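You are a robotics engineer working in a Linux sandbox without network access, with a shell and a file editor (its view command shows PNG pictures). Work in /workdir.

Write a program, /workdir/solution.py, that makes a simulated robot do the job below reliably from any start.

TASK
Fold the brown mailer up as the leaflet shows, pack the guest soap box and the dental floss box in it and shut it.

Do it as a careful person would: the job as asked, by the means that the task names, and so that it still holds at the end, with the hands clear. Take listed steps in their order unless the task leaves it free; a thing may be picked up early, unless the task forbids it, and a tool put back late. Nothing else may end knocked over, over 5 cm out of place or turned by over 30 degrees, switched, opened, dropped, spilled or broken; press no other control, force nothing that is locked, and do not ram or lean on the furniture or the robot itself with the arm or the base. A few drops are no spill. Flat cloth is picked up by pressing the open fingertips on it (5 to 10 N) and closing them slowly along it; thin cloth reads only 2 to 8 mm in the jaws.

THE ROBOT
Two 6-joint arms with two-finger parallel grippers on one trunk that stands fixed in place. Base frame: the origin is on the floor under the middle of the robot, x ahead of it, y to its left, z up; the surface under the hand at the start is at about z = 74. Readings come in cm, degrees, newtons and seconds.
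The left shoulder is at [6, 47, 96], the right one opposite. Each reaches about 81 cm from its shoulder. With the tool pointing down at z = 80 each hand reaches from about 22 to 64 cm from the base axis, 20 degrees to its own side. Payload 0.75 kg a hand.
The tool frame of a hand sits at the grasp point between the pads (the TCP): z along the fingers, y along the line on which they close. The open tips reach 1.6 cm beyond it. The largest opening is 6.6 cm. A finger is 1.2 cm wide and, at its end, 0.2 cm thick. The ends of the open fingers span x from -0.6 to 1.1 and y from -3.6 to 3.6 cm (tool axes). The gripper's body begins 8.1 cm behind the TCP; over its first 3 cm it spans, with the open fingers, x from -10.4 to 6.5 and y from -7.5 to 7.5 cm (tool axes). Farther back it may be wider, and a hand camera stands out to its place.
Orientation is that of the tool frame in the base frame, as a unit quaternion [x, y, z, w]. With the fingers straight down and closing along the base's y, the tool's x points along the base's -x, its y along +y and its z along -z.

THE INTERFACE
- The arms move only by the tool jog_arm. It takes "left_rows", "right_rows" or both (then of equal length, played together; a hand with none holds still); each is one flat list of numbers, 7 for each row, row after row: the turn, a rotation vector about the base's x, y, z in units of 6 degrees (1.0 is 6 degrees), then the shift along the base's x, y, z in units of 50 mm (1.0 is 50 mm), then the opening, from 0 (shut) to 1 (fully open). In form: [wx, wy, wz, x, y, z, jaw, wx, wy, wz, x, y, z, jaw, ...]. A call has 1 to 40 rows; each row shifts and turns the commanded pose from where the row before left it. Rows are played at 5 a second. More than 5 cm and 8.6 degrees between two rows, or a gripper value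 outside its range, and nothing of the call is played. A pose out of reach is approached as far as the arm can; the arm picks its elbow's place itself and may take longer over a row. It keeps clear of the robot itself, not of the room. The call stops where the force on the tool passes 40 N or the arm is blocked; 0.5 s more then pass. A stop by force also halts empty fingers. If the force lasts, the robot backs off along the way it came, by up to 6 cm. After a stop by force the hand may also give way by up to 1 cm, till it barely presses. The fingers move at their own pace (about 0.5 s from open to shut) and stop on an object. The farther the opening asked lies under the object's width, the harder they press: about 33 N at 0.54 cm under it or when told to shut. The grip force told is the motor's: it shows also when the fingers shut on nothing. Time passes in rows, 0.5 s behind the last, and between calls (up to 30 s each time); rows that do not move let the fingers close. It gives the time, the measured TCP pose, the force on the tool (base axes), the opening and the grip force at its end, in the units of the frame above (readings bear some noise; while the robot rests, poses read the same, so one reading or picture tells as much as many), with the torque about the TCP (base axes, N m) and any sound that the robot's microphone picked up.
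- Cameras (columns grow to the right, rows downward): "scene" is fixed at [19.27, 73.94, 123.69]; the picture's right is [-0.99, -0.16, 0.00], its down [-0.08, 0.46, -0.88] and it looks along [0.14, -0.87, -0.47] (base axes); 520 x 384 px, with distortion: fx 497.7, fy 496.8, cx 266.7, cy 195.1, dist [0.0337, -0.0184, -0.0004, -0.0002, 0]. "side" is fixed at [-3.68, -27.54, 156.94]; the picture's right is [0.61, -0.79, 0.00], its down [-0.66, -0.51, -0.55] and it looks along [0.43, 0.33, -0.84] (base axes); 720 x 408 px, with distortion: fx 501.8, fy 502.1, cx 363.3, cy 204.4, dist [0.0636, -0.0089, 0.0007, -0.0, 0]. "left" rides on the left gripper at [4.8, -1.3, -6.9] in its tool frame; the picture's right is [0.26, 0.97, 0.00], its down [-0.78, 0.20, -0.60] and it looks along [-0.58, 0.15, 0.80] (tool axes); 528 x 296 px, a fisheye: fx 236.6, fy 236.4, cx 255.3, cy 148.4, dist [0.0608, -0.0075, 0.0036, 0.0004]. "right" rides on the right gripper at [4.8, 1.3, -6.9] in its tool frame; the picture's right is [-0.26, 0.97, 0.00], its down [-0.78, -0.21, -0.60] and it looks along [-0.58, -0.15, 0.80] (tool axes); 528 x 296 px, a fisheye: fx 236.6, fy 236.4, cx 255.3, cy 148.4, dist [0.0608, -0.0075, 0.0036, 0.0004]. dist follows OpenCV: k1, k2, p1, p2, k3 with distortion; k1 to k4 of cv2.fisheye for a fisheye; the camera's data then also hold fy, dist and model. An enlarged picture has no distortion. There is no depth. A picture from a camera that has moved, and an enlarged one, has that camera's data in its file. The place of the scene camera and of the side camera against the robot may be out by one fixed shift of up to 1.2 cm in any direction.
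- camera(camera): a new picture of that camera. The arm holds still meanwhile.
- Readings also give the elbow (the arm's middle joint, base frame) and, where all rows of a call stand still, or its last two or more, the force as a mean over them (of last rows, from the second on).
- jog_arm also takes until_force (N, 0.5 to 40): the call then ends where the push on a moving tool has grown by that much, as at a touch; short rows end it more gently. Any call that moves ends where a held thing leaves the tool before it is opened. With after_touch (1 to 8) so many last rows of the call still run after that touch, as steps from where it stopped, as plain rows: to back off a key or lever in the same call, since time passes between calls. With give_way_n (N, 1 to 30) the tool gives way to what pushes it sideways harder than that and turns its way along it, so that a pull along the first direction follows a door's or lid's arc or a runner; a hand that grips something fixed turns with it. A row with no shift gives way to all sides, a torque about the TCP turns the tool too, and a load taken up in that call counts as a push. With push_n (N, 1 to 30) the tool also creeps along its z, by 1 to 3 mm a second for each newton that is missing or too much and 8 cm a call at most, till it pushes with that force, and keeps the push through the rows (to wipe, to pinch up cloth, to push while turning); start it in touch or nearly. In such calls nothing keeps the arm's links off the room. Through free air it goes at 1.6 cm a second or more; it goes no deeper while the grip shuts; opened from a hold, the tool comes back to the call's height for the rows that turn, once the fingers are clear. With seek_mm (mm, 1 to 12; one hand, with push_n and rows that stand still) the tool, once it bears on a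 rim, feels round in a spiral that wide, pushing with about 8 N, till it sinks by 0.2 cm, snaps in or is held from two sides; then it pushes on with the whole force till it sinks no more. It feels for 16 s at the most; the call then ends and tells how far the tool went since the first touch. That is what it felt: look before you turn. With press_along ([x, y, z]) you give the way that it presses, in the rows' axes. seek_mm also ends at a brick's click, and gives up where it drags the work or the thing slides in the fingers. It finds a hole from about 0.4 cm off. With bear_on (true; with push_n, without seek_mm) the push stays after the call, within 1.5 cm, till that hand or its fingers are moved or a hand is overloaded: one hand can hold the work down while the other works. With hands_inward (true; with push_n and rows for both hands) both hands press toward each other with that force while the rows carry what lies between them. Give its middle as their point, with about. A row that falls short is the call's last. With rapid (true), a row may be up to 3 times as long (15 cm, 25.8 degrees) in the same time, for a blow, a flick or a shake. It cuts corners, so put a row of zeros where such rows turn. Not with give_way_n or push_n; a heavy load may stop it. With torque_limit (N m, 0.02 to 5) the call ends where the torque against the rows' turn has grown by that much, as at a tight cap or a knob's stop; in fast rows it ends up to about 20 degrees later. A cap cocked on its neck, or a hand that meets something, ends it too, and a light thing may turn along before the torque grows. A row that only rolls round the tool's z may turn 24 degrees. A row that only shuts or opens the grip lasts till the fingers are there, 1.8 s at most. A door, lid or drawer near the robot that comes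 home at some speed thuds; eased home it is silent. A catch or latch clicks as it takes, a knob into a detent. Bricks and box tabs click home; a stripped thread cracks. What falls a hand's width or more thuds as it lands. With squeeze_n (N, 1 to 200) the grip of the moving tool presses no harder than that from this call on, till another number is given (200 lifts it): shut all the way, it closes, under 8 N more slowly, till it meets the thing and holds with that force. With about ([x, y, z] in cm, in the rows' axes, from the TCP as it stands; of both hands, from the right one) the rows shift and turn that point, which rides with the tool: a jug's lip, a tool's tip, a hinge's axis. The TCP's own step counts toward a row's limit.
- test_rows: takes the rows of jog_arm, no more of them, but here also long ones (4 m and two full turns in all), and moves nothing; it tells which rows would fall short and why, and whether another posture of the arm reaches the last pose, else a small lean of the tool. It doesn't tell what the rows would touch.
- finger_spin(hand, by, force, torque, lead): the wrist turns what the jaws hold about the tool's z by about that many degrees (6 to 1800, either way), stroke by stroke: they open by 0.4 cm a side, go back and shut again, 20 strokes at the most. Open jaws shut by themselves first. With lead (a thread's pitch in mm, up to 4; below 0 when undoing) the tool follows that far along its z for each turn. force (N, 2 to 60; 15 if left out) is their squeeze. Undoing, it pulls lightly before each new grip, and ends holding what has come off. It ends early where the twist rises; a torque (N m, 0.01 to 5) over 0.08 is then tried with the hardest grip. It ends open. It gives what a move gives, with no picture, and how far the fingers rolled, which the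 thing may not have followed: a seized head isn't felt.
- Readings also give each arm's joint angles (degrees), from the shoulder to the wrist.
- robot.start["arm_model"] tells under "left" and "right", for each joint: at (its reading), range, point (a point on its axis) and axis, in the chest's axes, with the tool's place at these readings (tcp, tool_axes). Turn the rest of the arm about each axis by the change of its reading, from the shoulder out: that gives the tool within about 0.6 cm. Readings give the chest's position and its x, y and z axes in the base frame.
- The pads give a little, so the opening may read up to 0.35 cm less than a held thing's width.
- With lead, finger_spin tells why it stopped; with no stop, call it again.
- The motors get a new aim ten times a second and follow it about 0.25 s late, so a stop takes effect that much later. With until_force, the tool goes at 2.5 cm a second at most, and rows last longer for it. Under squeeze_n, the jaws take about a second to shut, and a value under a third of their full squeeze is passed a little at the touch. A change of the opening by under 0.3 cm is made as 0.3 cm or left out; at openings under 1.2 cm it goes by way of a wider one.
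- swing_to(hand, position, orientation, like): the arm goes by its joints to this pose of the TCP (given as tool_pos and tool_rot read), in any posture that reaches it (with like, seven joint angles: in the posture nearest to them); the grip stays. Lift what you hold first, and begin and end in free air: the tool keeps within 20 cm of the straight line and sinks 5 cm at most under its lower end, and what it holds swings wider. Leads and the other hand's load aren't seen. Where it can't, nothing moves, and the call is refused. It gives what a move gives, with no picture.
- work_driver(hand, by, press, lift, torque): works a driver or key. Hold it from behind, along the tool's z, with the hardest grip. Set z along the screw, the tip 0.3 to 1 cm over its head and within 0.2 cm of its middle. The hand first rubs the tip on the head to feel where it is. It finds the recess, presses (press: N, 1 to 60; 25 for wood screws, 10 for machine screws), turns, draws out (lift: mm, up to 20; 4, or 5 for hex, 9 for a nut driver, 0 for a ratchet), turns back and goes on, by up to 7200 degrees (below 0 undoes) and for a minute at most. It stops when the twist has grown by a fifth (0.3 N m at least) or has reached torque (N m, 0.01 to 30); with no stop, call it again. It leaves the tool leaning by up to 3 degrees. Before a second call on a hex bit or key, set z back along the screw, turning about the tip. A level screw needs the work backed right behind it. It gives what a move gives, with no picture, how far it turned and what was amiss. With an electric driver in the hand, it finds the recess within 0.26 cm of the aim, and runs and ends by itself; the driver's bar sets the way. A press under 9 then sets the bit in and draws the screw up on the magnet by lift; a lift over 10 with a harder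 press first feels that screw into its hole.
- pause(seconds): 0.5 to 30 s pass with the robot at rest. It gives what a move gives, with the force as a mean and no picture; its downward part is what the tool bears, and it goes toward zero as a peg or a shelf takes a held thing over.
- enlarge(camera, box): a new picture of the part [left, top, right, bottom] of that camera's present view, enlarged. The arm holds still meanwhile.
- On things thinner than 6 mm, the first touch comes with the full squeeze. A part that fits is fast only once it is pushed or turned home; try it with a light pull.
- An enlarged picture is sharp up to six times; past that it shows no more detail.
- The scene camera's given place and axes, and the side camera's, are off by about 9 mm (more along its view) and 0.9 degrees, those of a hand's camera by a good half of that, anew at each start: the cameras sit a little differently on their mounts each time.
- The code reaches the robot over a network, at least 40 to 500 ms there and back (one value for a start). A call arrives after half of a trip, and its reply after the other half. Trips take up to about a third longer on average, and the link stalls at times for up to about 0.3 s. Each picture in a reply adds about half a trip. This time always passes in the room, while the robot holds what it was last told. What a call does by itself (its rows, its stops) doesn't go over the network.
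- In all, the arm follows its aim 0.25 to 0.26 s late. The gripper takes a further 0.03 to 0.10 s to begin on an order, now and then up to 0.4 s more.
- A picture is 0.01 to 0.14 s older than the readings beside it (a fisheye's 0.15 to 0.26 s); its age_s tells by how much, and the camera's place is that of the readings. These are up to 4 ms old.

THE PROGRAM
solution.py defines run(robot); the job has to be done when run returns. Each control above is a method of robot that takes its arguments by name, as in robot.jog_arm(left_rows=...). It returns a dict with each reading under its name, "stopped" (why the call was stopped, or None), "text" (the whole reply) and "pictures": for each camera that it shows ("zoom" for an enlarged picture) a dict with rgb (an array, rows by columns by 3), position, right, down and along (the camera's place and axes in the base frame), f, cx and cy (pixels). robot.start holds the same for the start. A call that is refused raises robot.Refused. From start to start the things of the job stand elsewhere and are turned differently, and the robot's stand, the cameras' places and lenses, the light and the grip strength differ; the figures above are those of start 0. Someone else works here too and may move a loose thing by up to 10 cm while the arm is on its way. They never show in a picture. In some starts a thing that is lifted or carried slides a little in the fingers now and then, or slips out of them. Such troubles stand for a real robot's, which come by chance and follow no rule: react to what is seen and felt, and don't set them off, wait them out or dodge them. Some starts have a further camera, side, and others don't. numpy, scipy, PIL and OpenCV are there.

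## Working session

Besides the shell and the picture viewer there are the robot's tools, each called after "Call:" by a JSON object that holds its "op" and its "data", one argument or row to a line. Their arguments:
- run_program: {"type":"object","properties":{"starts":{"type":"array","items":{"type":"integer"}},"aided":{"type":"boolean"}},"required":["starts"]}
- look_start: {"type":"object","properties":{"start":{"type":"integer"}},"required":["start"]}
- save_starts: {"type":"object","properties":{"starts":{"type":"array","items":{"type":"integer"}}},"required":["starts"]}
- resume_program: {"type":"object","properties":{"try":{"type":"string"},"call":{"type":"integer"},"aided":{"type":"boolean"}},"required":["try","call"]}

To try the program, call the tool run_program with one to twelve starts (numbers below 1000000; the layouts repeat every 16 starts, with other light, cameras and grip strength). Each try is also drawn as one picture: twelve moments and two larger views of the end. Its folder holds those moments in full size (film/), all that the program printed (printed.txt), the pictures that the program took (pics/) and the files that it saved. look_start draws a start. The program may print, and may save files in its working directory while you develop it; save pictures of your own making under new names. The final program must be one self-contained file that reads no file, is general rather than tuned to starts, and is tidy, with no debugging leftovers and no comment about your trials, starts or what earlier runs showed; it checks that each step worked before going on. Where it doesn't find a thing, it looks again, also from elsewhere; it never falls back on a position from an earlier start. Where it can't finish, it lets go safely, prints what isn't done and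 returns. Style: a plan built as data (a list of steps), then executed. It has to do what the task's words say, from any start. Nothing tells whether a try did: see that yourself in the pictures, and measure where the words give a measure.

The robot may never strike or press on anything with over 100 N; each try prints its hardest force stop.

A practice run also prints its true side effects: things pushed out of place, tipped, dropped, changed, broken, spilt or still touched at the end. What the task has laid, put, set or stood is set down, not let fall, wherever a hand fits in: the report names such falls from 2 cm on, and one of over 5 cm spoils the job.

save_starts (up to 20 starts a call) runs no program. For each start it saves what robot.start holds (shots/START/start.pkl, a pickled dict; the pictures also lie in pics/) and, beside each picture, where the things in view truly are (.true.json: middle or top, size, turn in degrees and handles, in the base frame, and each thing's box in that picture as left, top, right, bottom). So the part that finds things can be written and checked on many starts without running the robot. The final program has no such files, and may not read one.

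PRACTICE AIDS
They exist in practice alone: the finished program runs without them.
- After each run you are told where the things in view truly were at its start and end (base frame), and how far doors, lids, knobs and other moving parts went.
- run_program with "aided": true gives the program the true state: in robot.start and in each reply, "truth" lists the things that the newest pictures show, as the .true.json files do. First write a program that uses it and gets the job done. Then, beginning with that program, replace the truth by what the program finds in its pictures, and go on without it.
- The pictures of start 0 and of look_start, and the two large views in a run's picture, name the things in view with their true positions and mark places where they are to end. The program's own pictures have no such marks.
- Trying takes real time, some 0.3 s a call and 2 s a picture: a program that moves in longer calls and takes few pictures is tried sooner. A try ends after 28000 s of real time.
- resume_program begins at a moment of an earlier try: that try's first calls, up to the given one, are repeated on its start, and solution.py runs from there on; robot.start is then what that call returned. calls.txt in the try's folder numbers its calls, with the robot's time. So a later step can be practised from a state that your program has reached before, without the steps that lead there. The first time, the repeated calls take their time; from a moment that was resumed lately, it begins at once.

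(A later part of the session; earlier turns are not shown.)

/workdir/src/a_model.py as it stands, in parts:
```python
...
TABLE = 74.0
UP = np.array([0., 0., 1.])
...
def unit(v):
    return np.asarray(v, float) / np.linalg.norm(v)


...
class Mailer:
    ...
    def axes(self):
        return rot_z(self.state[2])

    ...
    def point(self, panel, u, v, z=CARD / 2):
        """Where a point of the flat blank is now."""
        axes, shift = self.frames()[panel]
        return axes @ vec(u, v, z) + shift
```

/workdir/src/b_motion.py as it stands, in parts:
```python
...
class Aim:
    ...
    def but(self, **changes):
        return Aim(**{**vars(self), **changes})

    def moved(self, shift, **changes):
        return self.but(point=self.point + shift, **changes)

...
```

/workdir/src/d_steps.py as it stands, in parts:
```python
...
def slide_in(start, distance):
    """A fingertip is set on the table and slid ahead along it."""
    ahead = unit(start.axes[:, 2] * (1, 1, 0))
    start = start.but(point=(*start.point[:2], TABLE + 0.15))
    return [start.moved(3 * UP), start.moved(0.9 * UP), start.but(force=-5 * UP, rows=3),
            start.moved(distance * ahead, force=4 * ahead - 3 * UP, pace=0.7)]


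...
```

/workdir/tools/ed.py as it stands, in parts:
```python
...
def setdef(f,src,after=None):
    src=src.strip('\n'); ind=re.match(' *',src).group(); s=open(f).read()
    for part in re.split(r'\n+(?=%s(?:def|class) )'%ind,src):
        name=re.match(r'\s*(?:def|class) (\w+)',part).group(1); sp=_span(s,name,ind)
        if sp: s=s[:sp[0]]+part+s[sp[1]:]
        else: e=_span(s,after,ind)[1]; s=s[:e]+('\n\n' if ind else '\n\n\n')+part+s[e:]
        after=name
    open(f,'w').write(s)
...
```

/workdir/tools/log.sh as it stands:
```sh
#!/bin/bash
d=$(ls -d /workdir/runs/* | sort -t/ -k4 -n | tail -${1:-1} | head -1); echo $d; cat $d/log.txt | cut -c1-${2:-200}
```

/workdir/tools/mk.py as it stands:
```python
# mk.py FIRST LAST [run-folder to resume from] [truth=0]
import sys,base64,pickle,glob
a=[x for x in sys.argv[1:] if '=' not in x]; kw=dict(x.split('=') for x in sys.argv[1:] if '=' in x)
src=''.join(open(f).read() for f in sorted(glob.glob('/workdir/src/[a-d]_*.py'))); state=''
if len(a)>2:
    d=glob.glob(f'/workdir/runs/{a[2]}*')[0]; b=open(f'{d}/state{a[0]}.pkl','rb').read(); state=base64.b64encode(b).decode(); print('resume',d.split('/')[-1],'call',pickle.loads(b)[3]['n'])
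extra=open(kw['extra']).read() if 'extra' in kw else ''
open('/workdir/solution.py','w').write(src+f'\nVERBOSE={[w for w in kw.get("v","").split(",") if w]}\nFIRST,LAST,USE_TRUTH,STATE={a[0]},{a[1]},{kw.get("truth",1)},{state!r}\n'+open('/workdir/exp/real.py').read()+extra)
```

```bash
cd /workdir && cat sim/lsim.py sim/dev.py; cat sim/real.py 2>/dev/null
```

```text
# local replica of the robot + mailer, for prototyping only
import numpy as np, mujoco, cv2, pickle, sys
from scipy.spatial import ConvexHull
exec(open('/workdir/src/a_model.py').read())
LAY={0:(27.7,3.2,-115,43,25.8,35.5,-22.6),1:(32.8,1,-114,45.9,35.8,29.4,-27.3),2:(34.9,-9.3,-129,39.8,27.1,32.8,-36.1),3:(43.6,0.8,-157,67.2,34.4,26.8,-20),4:(28,-10.1,-110,40.8,23.8,49.5,-33.3),5:(33.5,3.7,-78,43.1,23.4,38.7,-28.7),6:(32.1,-5,-96,46.5,18.6,26.6,-31.5),7:(30.2,-1.9,-87,42.1,24.3,35.5,-29.1),8:(33.1,7.1,-77,53.9,39,34.6,-19.8),9:(34.1,-5.6,-97,51.6,15.1,39.5,-30.1),10:(32.9,-10.9,-54,41.5,24.1,32.9,-35.7),11:(34.4,-5.4,-62,41.8,21.6,37.5,-50.4),12:(34.1,-6.1,-87,43.4,26.5,46.2,-27),13:(37.3,-2.1,-58,39.4,23.9,35.4,-27),14:(36.5,-8.7,-126,43.9,28.7,46.5,-39.4),15:(37.5,-8,-113,44.5,18,40.9,-38.6),
 -1:(33,0,-90,46,38,44,-38)}
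def S(v,k=0.01): return ' '.join('%.6g'%(x*k) for x in np.ravel(v))
class Refused(Exception): pass
class Sim:
    Refused=Refused
    def __init__(s,layout=-1,seed=0,noise=1.0,**kw):
        rng=s.rng=np.random.default_rng(seed); s.noise=noise; U=lambda a,b:(a+b)/2+(rng.uniform(a,b)-(a+b)/2)*(noise>0)
        P=s.P=dict(k=U(1.2,1.8),mu_f=U(0.8,1.1),mu_c=U(0.35,0.6),mu_t=U(0.33,0.55),set1=U(0.5,0.62),dens=U(0.04,0.06),sag=U(0.175,0.215)); P.update(kw)
        L=LAY[layout]; meshes=[]; s.shapes={}
        def geom(V,col,extra=''):
            n='g%d'%len(meshes); V=np.asarray(V,float); meshes.append(''); s.shapes[n]=(V,col)
            lo,hi=V.min(0),V.max(0)
            if len(V)==8 and np.all((np.abs(V-lo)<1e-9)|(np.abs(V-hi)<1e-9)): return f'<geom name="{n}" type="box" pos="{S((lo+hi)/2)}" size="{S((hi-lo)/2)}" {extra}/>'
            meshes[-1]=f'<mesh name="{n}" vertex="{S(V)}"/>'
            return f'<geom name="{n}" type="mesh" mesh="{n}" {extra}/>'
        arms='';act='';eq='';ex=''
        s.K=np.array([84,270,210,90,150,30.]); FR=np.array([0.25,2.0,1.55,0.1,0.2,0.06]); s.play=np.array([0.03,0.34,0.05,0.12,0.1,0.1])*U(0.7,1.3)
        for h,sg in SIDE.items():
            z=-sg; fr=FR*U(0.85,1.15); D=s.K*0.07; A=[0.3,0.4,0.3,0.05,0.08,0.02]; col=(60,60,64) if sg>0 else (75,60,60)
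            J=lambda i,ax:f'<joint name="{h}{i}" axis="{ax}" frictionloss="{fr[i]}" damping="{D[i]}" armature="{A[i]}" solimpfriction="0.999 0.9999 0.001" solreffriction="0.004 1"/>'
            ct=f'contype="{2 if sg>0 else 4}" conaffinity="{5 if sg>0 else 3}" priority="2"'; c2=ct+' friction="0.6"'
            I=lambda m,p:f'<inertial pos="{S(p)}" mass="{m}" diaginertia="{m*.003} {m*.003} {m*.003}"/>'
            e=rot_y(ELBOW_BEND)[:,2]*UPPER_ARM; parts=hand_parts(h,0)
            fing=''.join(f'<body name="{h}_finger{i}" gravcomp="1">{I(0.05,(0,0,-5))}<joint name="{h}f{i}" type="slide" axis="0 {d} 0" range="-0.001 0.033" damping="150" armature="1"/>{geom(parts[i],col,ct+" condim=%r friction=%r"%("4","%g 0.001"%P["mu_f"]))}</body>' for i,d in((0,1),(1,-1)))
            arms+=f'''<body name="{h}_waist" pos="{S(shoulder(h))}" gravcomp="1">{I(.5,(0,0,0))}{J(0,f"0 0 {z}")}<body name="{h}_upper" gravcomp="1">{I(.8,e*.6)}{J(1,"0 1 0")}{geom(np.vstack([corners((-2,2),(-3,3),(0,)),corners((-2,2),(-3,3),(0,))+e]),col,c2)}
<body name="{h}_fore" pos="{S(e)}" gravcomp="1">{I(.4,(0,0,12))}{J(2,"0 1 0")}{geom(corners((-2,2),(-2.5,2.5),(0,20)),col,c2)}<body name="{h}_roll" pos="0 0 0.30" gravcomp="1">{I(.3,(0,0,-4))}{J(3,f"0 0 {z}")}{geom(corners((-2,2),(-3.5,3.5),(-10,1.5)),col,c2)}
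<body name="{h}_wrist" gravcomp="1">{I(.2,(0,0,4))}{J(4,"0 1 0")}{geom(corners((-3.7,1.7),(-2.5,2.5),(0,3)),col,c2)}<body name="{h}_hand" pos="0 0 {WRIST_TO_TCP/100}" gravcomp="1">{I(.5,(0,0,-11))}{J(5,f"0 0 {z}")}{"".join(geom(p,col,c2) for p in parts[2:])}{fing}</body></body></body></body></body></body>'''
            act+=''.join(f'<position joint="{h}{i}" kp="{s.K[i]}"/>' for i in range(6))+f'<position joint="{h}f0" kp="24000" forcerange="-66 66"/>'
            eq+=f'<joint joint1="{h}f0" joint2="{h}f1" solref="0.004 1" solimp="0.99 0.999 0.001"/>'
        cc=f'density="{P["dens"]/CARD*1000}" friction="{P["mu_c"]}"'
        def slab(poly,col=(190,150,100)): return geom([(u,v,z) for u,v in poly for z in(0,CARD)],col,cc)
        rect=lambda a,b,c,d:[(a,c),(b,c),(b,d),(a,d)]
        def body(n):
            p=PANELS[n]; kids=''.join(body(k) for k in PANELS if PANELS[k]['parent']==n)
            if n=='bottom':
                g=slab(rect(-5.15,5.15,-8,8))+''.join(slab(rect(*r)) for t in(1,-1) for r in((-5.15,-1.07,t*8,t*8.82),(1.07,5.15,t*8,t*8.82),(-1.07,1.07,t*8.44,t*8.82)))
                return f'<body name="bottom" pos="{S((L[0],L[1],74.001))}" euler="0 0 {np.radians(L[2]+90)}"><joint name="m" type="free" armature="0.00002"/>{g}{kids}</body>'
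            o=p['outline']; on=np.abs((o-p['pivot'][:2])@np.array([-p['axis'][1],p['axis'][0]]))<1e-6; ln=np.ptp(o[on]@p['axis'][:2]); k=P['k']*ln/100
            col=(205,140,90) if 'ear' in n else (200,170,90) if 'wing' in n or n=='tuck' else (175,150,115) if 'inner' in n else (190,150,100)
            if n!='front': g=slab(o,col)
            if n=='front': g=slab(rect(-10.9,-5.15,1.15,8.49))+slab(rect(-10.9,-5.15,-1.15,-8.49))+slab(rect(-10.0,-5.15,-1.15,1.15))
            if 'inner' in n: t=np.sign(o[0,1]); g+=slab(rect(-.9,.9,t*20.85,t*21.15),col)
            return f'<body name="{n}"><joint name="{n}" pos="{S(p["pivot"])}" axis="{S(p["axis"],1)}" range="{np.radians(-10)} {np.radians(140)}" stiffness="{k}" damping="{k*0.03}" frictionloss="{k*0.023}" armature="0.00002" solimplimit="0.99 0.999 0.001" solreflimit="0.004 1" solimpfriction="0.99 0.999 0.001" solreffriction="0.004 1"/>{g}{kids}</body>'
        items=''
        for n,xy,sz,m,col in(('soap',L[3:5],(6.8,4.4,1.8),0.04,(235,150,180)),('floss',L[5:7],(5.2,4,1.7),0.018,(110,170,235))):
            items+=f'<body name="{n}" pos="{S((*xy,74+sz[2]/2))}" euler="0 0 {rng.uniform(-3,3)}"><freejoint name="{n}"/>{geom(corners(*[(-a/2,a/2) for a in sz]),col,"mass=%r friction=%r"%(str(m),"0.5"))}</body>'
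        lx=P.get('leaf',L[0]+31)
        world=f'<geom name="table" type="plane" pos="0 0 0.74" size="2 2 .1" friction="{P["mu_t"]}" priority="1"/>'+geom(corners((20,85),(-60,60),(72,74)),(105,135,105),'contype="0" conaffinity="0"')
        world+='<body name="platform">'+geom(corners((-10,17.5),(-60,60),(60,84)),(90,90,90),'contype="0" conaffinity="6"')+'</body><body name="leaflet">'+geom([(lx+a+(z-74)*0.45,y,z) for a in(0,.5) for y in(-21,21) for z in(74,101)],(230,230,220))+'</body>'
        mail=body('bottom')
        for h in SIDE: ex+=f'<exclude body1="{h} outer" body2="{h} inner"/>' if P.get('exc') else ''
        xml=f'''<mujoco><compiler angle="radian"/><option timestep="0.002" integrator="implicitfast" cone="elliptic" impratio="10"><flag multiccd="enable"/></option>
<default><geom solref="0.005 1" solimp="0.98 0.999 0.0005"/></default><asset>{"".join(meshes)}</asset><worldbody>{world}{arms}{mail}{items}</worldbody><contact>{ex}</contact><equality>{eq}</equality><actuator>{act}</actuator></mujoco>'''
        m=s.m=mujoco.MjModel.from_xml_string(xml); d=s.d=mujoco.MjData(m)
        s.qa={h:m.joint(h+'0').qposadr[0] for h in SIDE}; s.ca={'left':0,'right':7}; s.ha=np.array([m.joint(n).qposadr[0] for n in CREASES])
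        s.off={h:rng.normal(0,1,6)*np.array([.08,.06,.08,.15,.15,.3])*noise for h in SIDE}
        s.st=dict(cmd={},q={},jaw={},lag={},back={},grip={},sq={},hist={})
        for h,p in(('left',(39.6,24.7,104)),('right',(39,-14.7,97.7))):
            s.st['cmd'][h]=(np.array(p),rot_y(180)); q=inverse(h,*s.st['cmd'][h])[0][0]; s.st['q'][h]=q; s.st['jaw'][h]=1.; s.st['lag'][h]=q.copy(); s.st['back'][h]=q.copy(); s.st['grip'][h]=0.033; s.st['sq'][h]=33; s.st['hist'][h]=[np.r_[q,1]]*6
            d.qpos[s.qa[h]:s.qa[h]+8]=np.r_[np.radians(q+s.off[h]),.033,.033]
        s.film=[]; s.events={}; s.tag=''; s.maxF=0; s.calls=0; s.faces=None
        mujoco.mj_forward(m,d); s.wait(1); s.start=s.read()
    def save(s): return dict(st=pickle.dumps(s.st),qpos=s.d.qpos.copy(),qvel=s.d.qvel.copy(),spring=s.m.qpos_spring.copy(),t=s.d.time,ctrl=s.d.ctrl.copy())
    def load(s,z): s.st=pickle.loads(z['st']); s.d.qpos[:]=z['qpos']; s.d.qvel[:]=z['qvel']; s.m.qpos_spring[:]=z['spring']; s.d.time=z['t']; s.d.ctrl[:]=z['ctrl']; s.film=[]; mujoco.mj_forward(s.m,s.d)
    def sag(s,h):
        d=s.d; w=d.body(h+'_roll').xpos; t=d.body(h+'_hand').xipos; e=d.body(h+'_fore').xpos; o=shoulder(h)/100; a=unit((w-o)[:2])
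        return np.r_[0,s.P['sag']*9.81*((0.82*(e-o)+0.45*(w-o)+0.8*(t-o))[:2]@a),0,0,0,0]
    def tick(s):
        st=s.st; d=s.d; m=s.m
        for h in SIDE:
            H=st['hist'][h]; H.append(np.r_[st['q'][h],st['jaw'][h]]); a=H.pop(0)
            st['lag'][h]+=(a[:6]-st['lag'][h])*0.3; st['back'][h]=np.clip(st['back'][h],st['lag'][h]-s.play,st['lag'][h]+s.play)
            c=s.ca[h]; d.ctrl[c:c+6]=np.radians(st['back'][h]+s.off[h]+s.sag(h))
            st['grip'][h]+=np.clip(a[6]*0.033-(0.002 if a[6]<0.01 else 0)-st['grip'][h],-.0013,.0013); d.ctrl[c+6]=st['grip'][h]; m.actuator_forcerange[c+6]=(-2*min(33,st['sq'][h]),66)
        mujoco.mj_step(m,d,10)
        th=(d.qpos[s.ha]-0.2)*1.09; r=m.qpos_spring[s.ha]; r=np.maximum(r,0.85*s.P['set1']*th); m.qpos_spring[s.ha]=np.minimum(r+np.maximum(0,s.P['set1']*th-r)*0.02/3.5,d.qpos[s.ha]+0.125)
        n=int(round(d.time/0.02))
        if n%10==0: s.film.append((d.time,s.tag,d.qpos.copy()))
        if n%5==0:
            f=np.zeros(6); B=m.geom_bodyid[d.contact.geom]
            for i in np.nonzero((B>2).any(1)&(B<19).any(1)&((B>2)&(B<19)).any(1))[0]:
                a,b=m.body(B[i,0]).name,m.body(B[i,1]).name; mujoco.mj_contactForce(m,d,i,f)
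                k=(s.tag,)+tuple(sorted((a.rstrip('01'),b.rstrip('01')))); e=s.events.setdefault(k,[d.time,0]); e[1]=max(e[1],f[0])
    def wait(s,t):
        for _ in range(int(round(t/0.02))): s.tick()
    def joints(s,h): return np.degrees(s.d.qpos[s.qa[h]:s.qa[h]+6])-s.off[h]
    def wrench(s,h):
        q=s.joints(h); p,R,ax,pt=forward(h,q); a=s.qa[h]; tau=-s.d.actuator_force[s.ca[h]:s.ca[h]+6]+s.m.dof_damping[a:a+6]*s.d.qvel[a:a+6]
        Jt=np.c_[np.cross(ax,(p-pt)/100),ax*0.1]; w=np.linalg.solve(Jt.T@Jt+1e-4*np.eye(6),Jt.T@tau); return w[:3],w[3:]*0.1
    def read(s,stopped=None):
        r=dict(clock=s.d.time,stopped=stopped,text='',pictures={})
        for h in SIDE:
            q=s.joints(h); p,R,_,_=forward(h,q); F,T=s.wrench(h); a=s.qa[h]
            r.update({h+'_tool_pos':p.round(2).tolist(),h+'_tool_rot':Rotation.from_matrix(R).as_quat().round(3).tolist(),h+'_wrist_force':(F+s.rng.normal(0,.4,3)).round(1).tolist(),h+'_wrist_torque':T.round(2).tolist(),h+'_grip_width':round(max(0,s.d.qpos[a+6:a+8].sum()*100),2),h+'_gripper_force':round(abs(s.d.actuator_force[s.ca[h]+6])/2,1),h+'_joint angles':np.insert(q,2,0).round(1).tolist()})
        return r
    def aim(s,h,p,R):
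        sets,short=inverse(h,p,R); q0=s.st['q'][h]; q=min((q0+wrap(q-q0) for q in sets),key=lambda q:np.abs(q-q0).sum()); qc=np.clip(q,JOINT_LOW-3,JOINT_HIGH+3)
        if short>0.05 or np.abs(q-qc).max()>0.5: e=s.events.setdefault((s.tag,h,'LIMIT%d'%(np.abs(q-qc).argmax() if short<=0.05 else 9)),[s.d.time,0]); e[1]=max(e[1],short,np.abs(q-qc).max())
        return qc
    def pause(s,seconds): s.wait(seconds+0.2); return s.read()
    def jog_arm(s,left_rows=None,right_rows=None,squeeze_n=None):
        rows={h:np.reshape(r,(-1,7)) for h,r in(('left',left_rows),('right',right_rows)) if r is not None}; s.calls+=1
        n={len(r) for r in rows.values()}; assert len(n)==1; n=n.pop(); assert 1<=n<=40
        for r in rows.values():
            if np.linalg.norm(r[:,:3],axis=1).max()*6>8.6 or np.linalg.norm(r[:,3:6],axis=1).max()>1 or r[:,6].min()<0 or r[:,6].max()>1: raise Refused('row too long')
        s.wait(0.1); st=s.st; stopped=None
        for h in rows:
            if squeeze_n: st['sq'][h]=squeeze_n
        for i in range(n):
            q0={h:st['q'][h].copy() for h in rows}; q1={}
            for h,r in rows.items():
                p,R=st['cmd'][h]; st['cmd'][h]=(p+r[i,3:6]*5,from_rotvec(r[i,:3]*6)@R); q1[h]=s.aim(h,st['cmd'][h][0]+s.rng.normal(0,.06,3)*s.noise,from_rotvec(s.rng.normal(0,.25,3)*s.noise)@st['cmd'][h][1]) if np.abs(r[i,:6]).max()>1e-3 else q0[h]; st['jaw'][h]=r[i,6]
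            N=max(10,int(max(np.abs(q1[h]-q0[h]).max() for h in rows)/2.5))
            for k in range(N):
                for h in rows: st['q'][h]=q0[h]+(q1[h]-q0[h])*(k+1)/N
                s.tick()
                if k%5==4:
                    for h in rows:
                        F=np.linalg.norm(s.wrench(h)[0]); s.maxF=max(s.maxF,F)
                        if F>40: stopped=f'stopped in row {i+1} ({h} hand): the force on the tool passed its limit'
                if stopped: break
            if stopped:
                s.events[(s.tag,'STOP',stopped[:32])]=[s.d.time,40]
                for h in SIDE: q=s.joints(h)-s.sag(h); st['q'][h]=q; st['cmd'][h]=forward(h,q)[:2]
                break
        s.wait(0.5); r=s.read(stopped); s.wait(0.1); return r
    def swing_to(s,hand,position,orientation,like=None):
        st=s.st; st['cmd'][hand]=(np.array(position),Rotation.from_quat(orientation).as_matrix()); q0=st['q'][hand].copy()
        if like is not None: st['q'][hand]=np.delete(like,2)
        q1=s.aim(hand,*st['cmd'][hand]); N=max(15,int(np.abs(q1-q0).max()))
        for k in range(N): st['q'][hand]=q0+(q1-q0)*(k+1)/N; s.tick()
        s.wait(0.7); return s.read()
    def truth(s):
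        b=s.d.body('bottom'); R=b.xmat.reshape(3,3)
        return np.r_[b.xpos[:2]*100,np.degrees(np.arctan2(R[1,0],R[0,0])),np.degrees(s.d.qpos[s.ha])]
    def item(s,n):
        b=s.d.body(n); R=b.xmat.reshape(3,3); return np.r_[b.xpos*100,np.degrees(np.arctan2(R[1,0],R[0,0])),np.degrees(np.arccos(min(1,R[2,2])))]
    def render(s,qpos,at,az,el,half,W=330,H=280):
        m=s.m
        if s.faces is None:
            s.faces=[]; s.d2=mujoco.MjData(m)
            for n,(V,col) in s.shapes.items():
                E=np.unique(ConvexHull(V).equations.round(4),axis=0); fs=[]
                for e in E:
                    i=np.nonzero(np.abs(V@e[:3]+e[3])<0.02)[0]; fs.append((e[:3],i))
                s.faces.append((m.geom(n).bodyid[0],V,np.array(col),fs))
        d=s.d2; d.qpos[:]=qpos; mujoco.mj_kinematics(m,d)
        f=-vec(cos(az)*cos(el),sin(az)*cos(el),sin(el)); r=vec(-sin(az),cos(az),0); C=np.stack([r,np.cross(f,r),f],1); k=W/2/half
        W2,H2,k=W*2,H*2,k*2; im=np.full((H2,W2,3),235,np.uint8); Z=np.full((H2,W2),1e9,np.float32)
        for b,V,col,fs in s.faces:
            if b in(1,2) and (f[0]>0.3 if b==1 else f[0]<-0.3): continue
            R=d.xmat[b].reshape(3,3); X=((V@R.T+d.xpos[b]*100)-at)@C*k+(W2/2,H2/2,0)
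            for n,i in fs:
                nw=R@n; n=nw@C
                if n[2]>-1e-3: continue
                x=X[i]; lo=np.maximum(np.floor(x[:,:2].min(0)),0).astype(int); hi=np.minimum(np.ceil(x[:,:2].max(0))+1,(W2,H2)).astype(int)
                if (hi<=lo).any(): continue
                M=np.zeros((hi[1]-lo[1],hi[0]-lo[0]),np.uint8); poly=cv2.convexHull(((x[:,:2]-lo)*8).round().astype(np.int32)); cv2.fillConvexPoly(M,poly,1,shift=3); cv2.polylines(M,[poly],True,2,1,shift=3)
                z=np.clip(x[0,2]-(n[0]*(np.arange(lo[0],hi[0],dtype=np.float32)-x[0,0])[None]+n[1]*(np.arange(lo[1],hi[1],dtype=np.float32)-x[0,1])[:,None])/n[2],x[:,2].min(),x[:,2].max())
                Zs=Z[lo[1]:hi[1],lo[0]:hi[0]]; w=(M>0)&(z<Zs); Zs[w]=z[w]; c=np.minimum(255,col*(0.75+0.25*nw@vec(.3,.45,.84)-0.25*n[2])); I=im[lo[1]:hi[1],lo[0]:hi[0]]; I[w]=c; I[w&(M==2)]=c*0.45
        return cv2.resize(im,(W,H),interpolation=cv2.INTER_AREA)
if __name__=='__main__':
    import time
    s=Sim(); t=time.time(); s.wait(5); print(time.time()-t,s.d.ncon,s.start,[s.m.body(i).name for i in range(s.m.nbody)])
    t=time.time(); im=s.render(s.d.qpos,vec(35,0,80),200,30,45,800,500); print(time.time()-t); cv2.imwrite('/workdir/view/a.png',im[...,::-1])
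# dev.py FROM TO [seed=..] [film=n] [view=az,el;az,el] [t=a,b] [half=..] [at=u,v,z] [P overrides]
import sys,os,pickle
sys.path.insert(0,'/workdir/sim')
from lsim import *
np.set_printoptions(precision=1,suppress=True,linewidth=200)
for f in('b_motion','c_vision','d_steps'): exec(compile(open(f'/workdir/src/{f}.py').read(),f'/workdir/src/{f}.py','exec'))
class Eyes:
    def __init__(s,robot,arms): s.sim=robot
    def view(s,h): return None
    def track(s,m=None,*a,**k):
        m=Mailer(0,0,0); m.state=s.sim.truth()+s.sim.rng.normal(0,1,3+len(CREASES))*np.r_[.08,.08,.3,[1.5]*len(CREASES)]*s.sim.noise; return m
    def item(s,n): t=s.sim.item(n); return t[[0,1,3]]+s.sim.rng.normal(0,1,3)*(.1,.1,1.5)*s.sim.noise
Job.survey=lambda s:setattr(s,'mailer',s.eyes.track())
def short(t): return 'M %.1f %.1f %.0f | '%tuple(t[:3])+' '.join('%s=%.0f'%(''.join(w[0] for w in n.split()) if ' ' in n else n,a) for n,a in zip(CREASES,t[3:]) if abs(a)>2.5)
def state(job): return pickle.dumps(({h:vars(a) for h,a in job.arms.arms.items()},{k:v for k,v in vars(job).items() if k not in('arms','eyes')}))
def restore(job,z):
    A,J=pickle.loads(z)
    for h in SIDE: vars(job.arms[h]).update(A[h])
    vars(job).update(J)
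AB={(''.join(w[0] for w in n.split()) if ' ' in n else n):n for n in CREASES}
def setup(sim,init):
    init=dict(init); a=sim.m.joint('m').qposadr[0]; N=sim.rng.normal(0,1,3)*sim.noise
    x,y,h=init.pop('x',39.5)+N[0]*.7,init.pop('y',0)+N[1]*.7,np.radians(init.pop('h',0)+N[2]*2); sim.d.qpos[a:a+7]=(x/100,y/100,.7401,np.cos(h/2),0,0,np.sin(h/2))
    for n,v in init.items():
        for nn in([n] if n in AB else ['l'+n,'r'+n]):
            j=sim.m.joint(AB[nn]).qposadr[0]; q,r=v if isinstance(v,tuple) else [v+sim.rng.normal(0,1.5)*sim.noise]*2; sim.d.qpos[j]=np.radians(q); sim.m.qpos_spring[j]=np.radians(r)
    sim.wait(0.5); sim.film=[]
def go(a,b,seed=0,noise=1,save=True,quiet=False,layout=-1,init=None,**kw):
    sim=Sim(layout,seed,noise,**kw); job=Job(sim)
    if init: setup(sim,init); job.survey()
    elif a>0: z=pickle.load(open(f'/workdir/sim/snap{a}.pkl','rb')); sim.load(z[0]); restore(job,z[1])
    for i in range(a,b+1):
        st=PLAN[i]; sim.tag='%d'%i; n0=len(sim.film)
        try: getattr(job,st[0])(*st[1:])
        except Failed as e: print('FAILED',i,repr(e)); b=-1
        if not quiet:
            print(i,st,'t=%.0f'%sim.d.time,short(sim.truth()))
            if len(sim.film)>n0:
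                T=np.degrees([f[2][sim.ha] for f in sim.film[n0:]]); print('     max',short(np.r_[0,0,0,T.max(0)*(T.max(0)>T[-1]+8)])[13:],end=' |')
            print('    ','; '.join('%s/%s %.0fN@%.0f'%(k[1],k[2],v[1],v[0]) for k,v in sim.events.items() if k[0]==sim.tag).replace('left','L').replace('right','R').replace('_finger','f'))
        if b<0: break
        if save: pickle.dump((sim.save(),state(job)),open(f'/workdir/sim/snap{i+1}.pkl','wb'))
    return sim,job
def film(sim,n,views,t=None,half=17,at=(0,0,6),cols=6,W=230,H=200):
    F=[f for f in sim.film if t is None or t[0]<=f[0]<=t[1]]; a=sim.m.joint('m').qposadr[0]
    Q=np.array([f[2] for f in F]); e=np.cumsum(np.r_[0,np.abs(np.diff(Q[:,sim.ha],axis=0)).max(1).clip(0,0.1)+0.1*np.abs(np.diff(Q[:,:16],axis=0)).max(1)+1e-5])
    cells=[]
    for k in np.searchsorted(e,np.linspace(e[-1]/n/2,e[-1],n)):
        f=F[min(k,len(F)-1)]; im=np.vstack([sim.render(f[2],np.r_[f[2][a:a+2]*100,74]+at,az,el,half,W,H) for az,el in views]); cv2.putText(im,'%s %.1f'%(f[1],f[0]),(3,12),0,0.4,(200,0,0),1); im[:,-1]=255; im[-2:]=255; cells.append(im)
    while len(cells)%cols: cells.append(cells[0]*0)
    cv2.imwrite('/workdir/view/a.png',np.vstack([np.hstack(cells[i:i+cols]) for i in range(0,len(cells),cols)])[...,::-1])
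def trace(sim,h,t0,t1,every=1):
    d=mujoco.MjData(sim.m); last=None
    for t,tag,q in [f for f in sim.film if t0<=f[0]<=t1][::every]:
        if last is not None and np.abs(q-last).max()<2e-3: continue
        last=q; d.qpos[:]=q; mujoco.mj_kinematics(sim.m,d); b=d.body('bottom'); B=b.xmat.reshape(3,3); yaw=np.degrees(np.arctan2(B[1,0],B[0,0]))
        T=[((d.body(h+'_finger%d'%i).xpos*100+d.body(h+'_hand').xmat.reshape(3,3)@TIP-np.r_[b.xpos[:2]*100,74])@rot_z(yaw)) for i in(0,1)]
        print('%.1f'%t,*['(%.2f %.2f %.2f)'%tuple(x) for x in T[:1+(np.linalg.norm(T[0]-T[1])>.2)]],short(np.r_[b.xpos[:2]*100,yaw,np.degrees(q[sim.ha])*(np.abs(q[sim.ha]-sim.film[0][2][sim.ha])>.05)]),'tilt %.0f'%np.degrees(np.arccos(min(1,B[2,2]))) if B[2,2]<.9995 else '')
if __name__=='__main__':
    kw={k:eval('dict(%s)'%v if k=='init' else v) for k,v in(x.split('=',1) for x in sys.argv[3:])}; fk={k:kw.pop(k) for k in('t','half','at','cols','W','H') if k in kw}; n=kw.pop('film',0); views=np.reshape(kw.pop('view',(200,30)),(-1,2)); seeds=kw.pop('seeds',None); tr=kw.pop('tr',None)
    a,b=int(sys.argv[1]),int(sys.argv[2])
    if seeds:
        from multiprocessing import Pool
        def one(sd):
            sim,job=go(a,b,seed=sd,save=False,quiet=True,**kw); bad=[k for k,v in sim.events.items() if 'STOP' in k or 'LIMIT' in k[2] or (not any('finger' in x for x in k) and v[1]>3)]
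            return '%d k%.2f f%.2f c%.2f t%.2f '%(sd,*[sim.P[k] for k in('k','mu_f','mu_c','mu_t')])+short(sim.truth())+' '+' '.join('/'.join(k)[:30] for k in bad)
        for r in Pool(2).imap(one,range(1,seeds+1)): print(r)
    else:
        sim,job=go(a,b,save=kw.pop('save','seed' not in kw),**kw)
        if tr: trace(sim,['right','left'][tr[0]],*tr[1:])
        if n: film(sim,n,views,**fk)
```

```bash
cd /workdir && cat exp/real.py exp/x7.py exp/x8.py; cat tools/post.py; tools/log.sh 1 220 | tail -20
```

```text
# ======== practice harness
import pickle,base64,time,traceback
np.set_printoptions(precision=2,suppress=True,linewidth=200)
_log=open('log.txt','w')
def log(*a,**k): print(*a,file=_log,flush=True,**k)
def ab(n): return ''.join(w[0] for w in n.split()) if ' ' in n else n
def short(t,ref=None,lim=2.5): return 'M %.1f %.1f %.1f | '%tuple(t[:3])+' '.join('%s=%.0f'%(ab(n),a) for i,(n,a) in enumerate(zip(CREASES,t[3:])) if abs(a-(0 if ref is None else ref[3+i]))>lim)
NAMES={'back wall':'back','front wall':'front','lid':'lid','tuck flap':'tuck',**{f'{s} {a}':f'{s} {b}' for s in SIDE for a,b in(('outer wall','outer'),('wall top','top'),('inner wall','inner'),('back ear','back ear'),('front ear','front ear'),('lid wing','wing'))}}
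class Spy:
    def __init__(s,robot): s.robot=robot; s.n=0; s.start=robot.start; s.Refused=robot.Refused; s.true=Mailer(0,0,0); s.things={}; s.scene=robot.start.get('pictures',{}).get('scene'); s.t=0; s.fresh=set(); s.note(robot.start); s.shown=s.true.state*0
    def note(s,r):
        t=r.get('truth') or []; s.t=r.get('clock',s.t)
        for x in (t['things'] if isinstance(t,dict) else t):
            n=x['name'].replace('brown mailer ',''); s.things[n]=x
            if n=='brown mailer': s.true.state[:3]=(*x['centre'][:2],wrap(x['yaw']+90))
            if n in NAMES and 'now' in x: s.true[NAMES[n]]=x['now']; s.fresh.add(NAMES[n])
    def __getattr__(s,name):
        def f(**k):
            r=getattr(s.robot,name)(**k); s.n+=1; s.note(r)
            if r.get('stopped'): log('   STOP call',s.n,r['stopped'])
            if name not in('camera','enlarge'):
                for l in r['text'].split('\n'):
                    if l and not l.startswith(('left_','right_','left j','right j','chest','clock','stop')): log('   TXT call',s.n,l[:200])
            return r
        return f
    def zoom(s,P,half):
        p=s.scene; H,W=p['rgb'].shape[:2]; u,v=View(p).project(P); k=half*p['f']/np.linalg.norm(P-p['position'])
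        a=min(k*W/H,W/2); k=a*H/W; u=np.clip(u,a,W-a); v=np.clip(v,k,H-k)
        return s.enlarge(camera='scene',box=[int(u-a),int(v-k),int(u+a),int(v+k)])
    def peek(s,tag,wide=True):
        if not s.things: return
        if wide: s.fresh=set(); s.zoom(s.true.at(0,0,7),14)
        if 'left front ear' not in s.fresh and 40<s.true['front'] and s.true['left inner']<60: s.zoom(s.true.point('left front ear',-9,9),1.5)
        if not {'lid','tuck','left wing'}<=s.fresh and s.true['back']>40: s.zoom(s.true.point('lid',20,7),2.5)
        m=s.things['brown mailer']
        log('  ',tag,'c%d'%s.n,short(s.true.state,s.shown),'tilt %s'%m['tilt'] if m['tilt'] else ''); s.shown=np.where(np.abs(s.true.state-s.shown)>2.5,s.true.state,s.shown)
GIVE_UP=25
def run(robot):
    spy=Spy(robot); job=Job(spy); eyes=job.eyes; record=[]; step=[0]
    if STATE:
        A,J,E,S=pickle.loads(base64.b64decode(STATE))
        for h in SIDE: vars(job.arms[h]).update(A[h]); job.arms[h].read(robot.start); job.arms[h].aim=Aim(**A[h]['aim'])
        vars(job).update(J); vars(eyes).update(E); vars(spy).update(S)
        job.mailer=Mailer(0,0,0); job.mailer.state=job._m; spy.true.state=spy._t; spy.scene['rgb']=np.zeros(spy._shape,np.uint8); spy.camera(camera='scene')
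    def keep(kind,views,**k): record.append(dict(kind=kind,step=step[0],call=spy.n,views=[(v.picture,v.hand,v.reading) for v in views],true=spy.true.state.copy(),things=dict(spy.things),cal=eyes.calibration.copy(),**k))
    track0,cal0,wait0=eyes.track,eyes.calibrate,job.arms.wait
    def track(views,guess,*a,**k):
        t=time.time(); m=track0(views,guess,*a,**k); t=time.time()-t; spy.peek('look',False); spy.fresh=set(); keep('track',views,guess=guess.state.copy(),args=(a,k),got=m.state.copy())
        if spy.things and np.abs(guess.state-spy.true.state)[3:].max()>GIVE_UP: log('guess',short(guess.state)); raise Failed('not as expected')
        log('      err' if spy.things else '      saw',short(m.state-spy.true.state,lim=5))
        if USE_TRUTH and spy.things:
            far=np.abs(m.state-spy.true.state)>np.r_[1,1,3,[0]*len(CREASES)]; far[:3]=far[:3].any(); m.state=np.where(far,spy.true.state,m.state)
        return m
    def calibrate(views,guess,*a,**k):
        out=cal0(views,guess,*a,**k); keep('cal',views,guess=guess.state.copy()); log('   cal',guess.state[:3],out[0].state[:3],spy.true.state[:3],out[1:]); log(eyes.calibration.reshape(2,12)); return out
    stroke0=job.arms.stroke
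    def stroke(paths,**k):
        stroke0(paths,**k)
        if VERBOSE and any(w in PLAN[step[0]][0] for w in VERBOSE):
            for h in paths: a=job.arms[h]; log('     ',h[0],'aim',job.mailer.local(a.aim.point),'d',job.mailer.local(a.pose(a.aim.finger).point)-job.mailer.local(a.aim.point),'F',a.force.round(),a.width)
    job.arms.stroke=stroke
    def wait(t):
        wait0(t)
        if t>=1: spy.peek('wait')
    eyes.track,eyes.calibrate,job.arms.wait=track,calibrate,wait
    try:
        for i in range(FIRST,LAST+1):
            st=PLAN[i]; step[0]=i; log(i,st,'t=%.0f call %d'%(spy.t,spy.n))
            getattr(job,st[0])(*st[1:]); wait0(0.5)
            pickle.dump(({h:vars(a)|{'aim':vars(a.aim)} for h,a in job.arms.arms.items()},{k:v for k,v in vars(job).items() if k not in('arms','eyes','mailer')}|{'_m':job.mailer.state},{k:v for k,v in vars(eyes).items() if k not in('robot','arms','track','calibrate')},dict(n=spy.n,scene={**spy.scene,'rgb':None},_shape=spy.scene['rgb'].shape,_t=spy.true.state)),open('state%d.pkl'%(i+1),'wb'))
        spy.peek('end')
    except Exception: log(*[l for l in traceback.format_exc().split('\n') if '^^' not in l and '~~' not in l][-4:],sep='\n')
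    pickle.dump(record,open('views.pkl','wb'))

PLAN=[None]*8+PLAN[7:16]

def flick(self, hand, edge, heading, length, angle=50, push=14):
        held = self.arms[OTHER[hand]].aim
        touch = self.aim(hand, (*edge, 0.15), pointing(heading, 68, -90), 5.5, 1)
        ahead = unit(touch.axes[:, 2] * (1, 1, 0))
        def braced(path):
            self.arms.stroke({hand: path, OTHER[hand]: [held.but(force=held.force - 0.5 * aim.force * (1, 1, 0), rows=1) for aim in path]})
            self.arms.robot.zoom(self.mailer.at(-9.5,-2.8,1.5),3.5); self.arms.robot.peek('x',False)
        before = touch.moved(-0.6 * ahead)
        self.follow(hand, [before.moved(3 * UP), before.moved(0.8 * UP)], 1)
        braced([before.but(force=-7 * UP, rows=3)])
        braced([touch.but(force=5 * ahead - 7 * UP, rows=3)])
        braced([touch.but(force=push * ahead - 6 * UP, rows=5)])
        touch = touch.moved((self.arms[hand].pose(touch.finger).point - touch.point) * (1, 1, 0))
        path = []
        for a in np.linspace(0, angle, 8)[1:]:
            along = ahead * cos(a) - UP * sin(a)
            path.append(touch.moved(length * (ahead - along), force=push * along, pace=0.5))
        braced(path[:1]); braced(path[1:3]); braced(path[3:])
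        braced([path[3], path[3].moved(-1.5 * ahead, force=(0, 0, 0), rows=3)])
Job.flick=flick
PLAN=[None]*11+PLAN[6:12]+[PLAN[13]]
# posture search helpers: exec this file
import sys; sys.path.insert(0,'/workdir/sim')
from scipy.spatial import ConvexHull
import itertools
for f in('a_model','b_motion','c_vision','d_steps'): exec(open(f'/workdir/src/{f}.py').read())
np.set_printoptions(precision=1,suppress=True,linewidth=200)
FINE={n:panel_points(p['outline'],0.6) for n,p in PANELS.items()}
def edge_pts(V,gap=0.8):
    H=ConvexHull(V); E={tuple(sorted(e)) for t in H.simplices for e in itertools.combinations(t,2)}
    return np.vstack([np.linspace(V[a],V[b],int(np.linalg.norm(V[a]-V[b])/gap)+2) for a,b in E])
for n,p in PANELS.items():
    o=np.c_[p['outline'],np.full(len(p['outline']),CARD/2)]
    FINE[n]=np.vstack([FINE[n]]+[np.linspace(a,b,int(np.linalg.norm(a-b)/.5)+2) for a,b in zip(o,np.roll(o,1,0))])
_c={}
def parts(hand,op):
    k=(hand,round(op,2))
    if k not in _c:
        P=hand_parts(hand,op)+[corners((-3.5,3.5),(-3.5,3.5),(-22,-17))]; _c[k]=([np.unique(ConvexHull(V).equations.round(4),axis=0) for V in P],[edge_pts(V) for V in P])
    return _c[k]
def mk(x=40,y=0,h=0,**k):
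    m=Mailer(x,y,h); AB={(''.join(w[0] for w in n.split()) if ' ' in n else n):n for n in CREASES}
    for n,a in k.items():
        for nn in([n] if n in AB else ['l'+n,'r'+n]): m[AB[nn]]=a
    return m
def cloud(ms,skip=()):
    return np.unique(np.vstack([FINE[n]@a.T+s for m in ms for n,(a,s) in m.frames().items() if n not in skip]).round(2),axis=0)
def hand_cloud(hand,aim): return np.vstack(parts(hand,aim.opening)[1])@aim.axes.T+aim.tcp()
def gap(hand,aim,pts,near=1.5):
    """least gap; fingers count as a cone (gap scaled up near the tips)"""
    E,P=parts(hand,aim.opening); L=(pts-aim.tcp())@aim.axes; g=[]
    for i,e in enumerate(E):
        d=(L@e[:,:3].T+e[:,3]).max(1)-0.15
        if i<2: d=d[L[:,2]<1.6-near]
        g.append(d.min() if len(d) else 9)
    W=np.vstack([p[p[:,2]<1.6-3] for p in P])@aim.axes.T+aim.tcp()
    g+=[W[:,2].min()-TABLE-0.3,np.maximum(W[:,0]-18,W[:,2]-84.5).min()]
    return min(g),int(np.argmin(g))
def margin(hand,aim):
    sets,short=inverse(hand,aim.tcp(),aim.axes); r=np.linalg.norm(aim.tcp()-aim.axes[:,2]*WRIST_TO_TCP-shoulder(hand))
    q=max(sets,key=lambda q:np.minimum(q-JOINT_LOW,JOINT_HIGH-q).min())
    return np.minimum(q-JOINT_LOW,JOINT_HIGH-q).min(),r,q
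class J(Job):
    def __init__(s,m): s.mailer=m
def search(hand,point,pts,m,H,D,R,L=(0,),op=0,finger=0,top=8,near=1.5,reach=57.5):
    j=J(m); out=[]
    for p in itertools.product(H,D,R,L):
        a=j.aim(hand,point,pointing(*p),op,finger); mg,r,q=margin(hand,a)
        if mg<4 or r>reach: continue
        out.append((*gap(hand,a,pts,near),p,r,q))
    out.sort(key=lambda o:-o[0])
    for o in out[:top]: print('%.2f part %d'%o[:2],o[2],'r %.0f'%o[3],o[4].round())
    return out
class Dry(Job):
    def __init__(s,m): s.mailer=m.copy(); s.aims={'left':[],'right':[]}; s.arms=s; s.holds={}
    def hold(s,*a,**k): pass
    def look(s,*a,**k): pass
    def let_go(s,*a,**k): pass
    def wait(s,*a): pass
    def follow(s,hand,path,*a,**k): s.aims[hand]+=path
    def stroke(s,paths,**k):
        for h,p in paths.items(): s.aims[h]+=p
def dense(A): return [a.toward(b,t) for a,b in zip(A,A[1:]) for t in(0,.5)]+A[-1:]
def swept(m,step,hand,*a):
    j=Dry(m); getattr(j,step)(hand,*a); A=dense(j.aims[hand])
    return np.unique((np.vstack([hand_cloud(hand,x) for x in A])/.5).round()*.5,axis=0)
def high(p): return p[p[:,2]>74.6]
/workdir/runs/034_start1
8 ('flick_ear', 'left', 'front') t=189 call 136
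   look c145 M 39.7 0.0 -1.0 | back=23 lbe=19 li=11 rbe=18 ri=13 
      err M -0.2 0.1 -0.6 | 
9 ('twist_ear', 'left', 'front') t=213 call 151
   look c161 M 39.7 0.0 -1.0 | lfe=19 
      err M -0.2 0.1 -0.5 | 
   STOP call 164 stopped in row 7 (left hand): the force on the tool passed its limit at 45 N (the readings are from after the stop); the commanded pose is now the measured one
  File "solution.py", line 425, in play
    raise Bumped(reply['stopped'])
<run_path>.Bumped: stopped in row 7 (left hand): the force on the tool passed its limit at 45 N (the readings are from after the stop); the commanded pose is now the measured one
```

View /workdir/start0/pics/000_side.png

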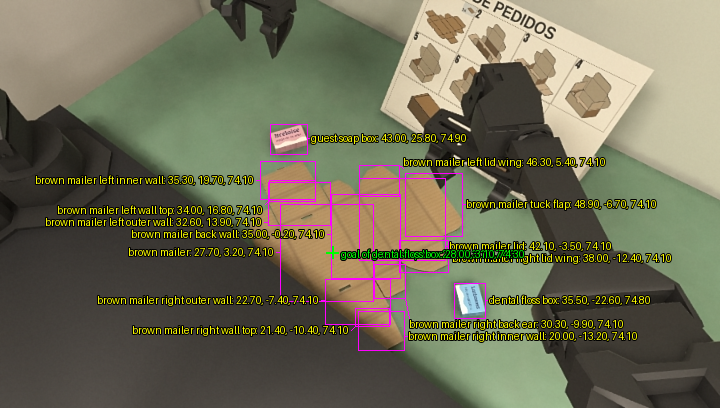

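```bash
cd /workdir && export OMP_NUM_THREADS=1 && tools/e <<'EOF'
setdef(D,'''def slide_in(start, distance):
    """A fingertip is set on the table and moved ahead just above it."""
    ahead = unit(start.axes[:, 2] * (1, 1, 0))
    start = start.but(point=(*start.point[:2], TABLE + 0.15))
    return [start.moved(3 * UP), start.moved(0.9 * UP), start.but(rows=3),
            start.moved(distance * ahead + 0.45 * UP, pace=0.7)]
''')
EOF
cat > exp/x7.py <<'EOF'

PLAN=[None]*8+PLAN[7:]
EOF
python3 tools/mk.py 9 12 034 extra=exp/x7.py v=twist
```

```text
resume 034_start1 call 151
```

Call:
{"op": "resume_program", "data": {
  "try": "034_start1",
  "call": 151,
  "aided": true
}}

```text
start 1: the program ran to its end; ended at 362 s after 74 calls; force stops 0; side effects: order box is still touched; picture: runs/035_start1/film.png
truly, at the start (base frame, cm): brown mailer middle [32.8, 1.0, 74.1], turned -114.0 degrees; guest soap box middle [45.9, 35.8, 74.9], turned 141.0 degrees; brown mailer inside top [33.2, 0.8, 74.3], turned -114.0 degrees; dental floss box middle [29.4, -27.3, 74.8], turned 27.0 degrees; brown mailer left front ear middle [30.0, 14.0, 74.1], turned to -0.0 degrees (shut 90.0, open 0.0); brown mailer left outer wall middle [37.7, 11.7, 74.1], turned to -0.0 degrees (shut 90.0, open 0.0); brown mailer right wall top middle [26.6, -12.7, 74.1], turned to -0.0 degrees (shut 90.0, open 0.0); brown mailer left wall top middle [39.0, 14.6, 74.1], turned to -0.0 degrees (shut 90.0, open 0.0); brown mailer right inner wall middle [25.3, -15.5, 74.1], turned to -0.0 degrees (shut 90.0, open 0.0); brown mailer right outer wall middle [27.9, -9.7, 74.1], turned to -0.0 degrees (shut 90.0, open 0.0); brown mailer left inner wall middle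 [40.3, 17.5, 74.1], turned to -0.0 degrees (shut 90.0, open 0.0); brown mailer right front ear middle [21.1, -5.5, 74.1], turned to -0.0 degrees (shut 90.0, open 0.0); brown mailer right back ear middle [35.5, -12.1, 74.1], turned to 0.0 degrees (shut 90.0, open 0.0); brown mailer front wall middle [25.5, 4.3, 74.1], turned to 0.0 degrees (shut 90.0, open 0.0); brown mailer left back ear middle [44.4, 7.5, 74.1], turned to 0.0 degrees (shut 90.0, open 0.0); brown mailer right lid wing middle [43.3, -14.6, 74.1], turned to 0.0 degrees (shut 90.0, open 0.0)
truly, at the end (base frame, cm): brown mailer middle [39.5, 0.1, 74.1], turned -88.0 degrees; guest soap box middle [45.9, 35.8, 74.9], turned 141.0 degrees; brown mailer inside top [39.9, 0.1, 74.3], turned -88.0 degrees; dental floss box middle [29.4, -27.3, 74.8], turned 27.0 degrees; brown mailer front wall middle [33.8, -0.1, 77.0], turned to 78.1 degrees (shut 90.0, open 0.0); brown mailer right front ear middle [36.2, -8.7, 77.3], turned to 84.1 degrees (shut 90.0, open 0.0); brown mailer back wall middle [46.4, 0.3, 76.5], turned to 52.2 degrees (shut 90.0, open 0.0); brown mailer left outer wall middle [39.2, 11.8, 74.2], turned to 0.1 degrees (shut 90.0, open 0.0); brown mailer right wall top middle [39.9, -14.9, 74.2], turned to 0.7 degrees (shut 90.0, open 0.0); brown mailer right inner wall middle [40.0, -18.0, 74.9], turned to 12.8 degrees (shut 90.0, open 0.0); brown mailer left front ear middle [33.7, 10.6, 76.9], turned to 6.9 degrees (shut 90.0, open 0.0); brown mailer right outer wall middle [39.8, -11.7, 74.2], turned to 0.3 degrees (shut 90.0, open 0.0); brown mailer left back ear middle [45.6, 10.9, 76.7], turned to 14.1 degrees (shut 90.0, open 0.0); brown mailer left wall top middle [39.1, 15.1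, 74.2], turned to 0.5 degrees (shut 90.0, open 0.0); brown mailer right back ear middle [46.2, -10.4, 76.7], turned to 14.0 degrees (shut 90.0, open 0.0); brown mailer lid middle [51.3, 0.4, 82.7], turned to 0.1 degrees (shut 90.0, open 0.0)
truly, parts that move: brown mailer left front ear turns from 90 (shut) to 0 (open) degrees: -0 at the start, -0.8 to 41.9 on the way, 6.9 at the end; brown mailer left outer wall turns from 90 (shut) to 0 (open) degrees: -0 at the start, -0 to 0.1 on the way, 0.1 at the end; brown mailer right wall top turns from 90 (shut) to 0 (open) degrees: -0 at the start, -0 to 0.7 on the way, 0.7 at the end; brown mailer left wall top turns from 90 (shut) to 0 (open) degrees: -0 at the start, -0 to 0.6 on the way, 0.5 at the end; brown mailer right inner wall turns from 90 (shut) to 0 (open) degrees: -0 at the start, -0 to 12.9 on the way, 12.8 at the end; brown mailer right outer wall turns from 90 (shut) to 0 (open) degrees: -0 at the start, -0 to 0.6 on the way, 0.3 at the end; brown mailer left inner wall turns from 90 (shut) to 0 (open) degrees: -0 at the start, -0 to 11.2 on the way, 11.1 at the end; brown mailer right front ear turns from 90 (shut) to 0 (open) degrees: -0 at the start, -1.4 to 143.5 on the way, 84.1 at the end
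```

```bash
cd /workdir && tools/log.sh 1 200
```

```text
/workdir/runs/035_start1
9 ('twist_ear', 'left', 'front') t=213 call 152
      r aim [-6.34 -7.27  8.55] d [-0.09 -0.01 -0.07] F [ 4.  6. -5.] 5.48
      r aim [ 2.   -3.    1.41] d [-0.12 -0.12  0.27] F [-4. -6.  4.] 3.0
      r aim [ 2.   -3.    1.41] d [0.03 0.01 0.12] F [-7. -7.  4.] 3.0
      r aim [ 2.   -3.    0.61] d [0.05 0.01 0.14] F [-4. -7. 30.] 2.97
   look c162 M 39.7 -0.1 -1.0 | back=23 lbe=19 lfe=19 li=11 rbe=18 ri=13 
      err M -0.2 0.2 -0.6 | 
      l aim [-8.   14.09  1.05] d [-0.03  0.21  0.06] F [-4.  2.  5.] 5.0
      l aim [-5.51 10.23  3.29] d [-0.08 -0.01  0.18] F [-6.  0.  4.] 0.19
   wait c167 M 39.7 0.0 -1.0 | front=55 lfe=42 
      l aim [-5.81 14.32  4.98] d [-0.19  0.23 -0.12] F [ 6. -4. -6.] 5.02
10 ('raise_back', 'left') t=244 call 169
   look c179 M 39.6 -0.1 -1.0 | front=29 lfe=21 
      err M -0.2 0.2 -1.0 | 
   wait c186 M 39.1 0.4 2.0 | back=100 lbe=14 rbe=14 
11 ('raise_front', 'left') t=283 call 188
   look c197 M 39.1 0.2 2.0 | back=53 
      err M -0.1 0.2 -0.3 | 
   wait c204 M 39.3 0.3 1.0 | front=135 lfe=-1 
12 ('fold_ear', 'right', 'front') t=324 call 206
   look c216 M 39.4 0.1 1.0 | front=80 lfe=7 
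      err M -0.1 -0.0 -0.4 | 
   wait c221 M 39.5 0.1 2.0 | front=89 rfe=143 
   end c225 M 39.5 0.1 2.0 | front=78 rfe=84 
```

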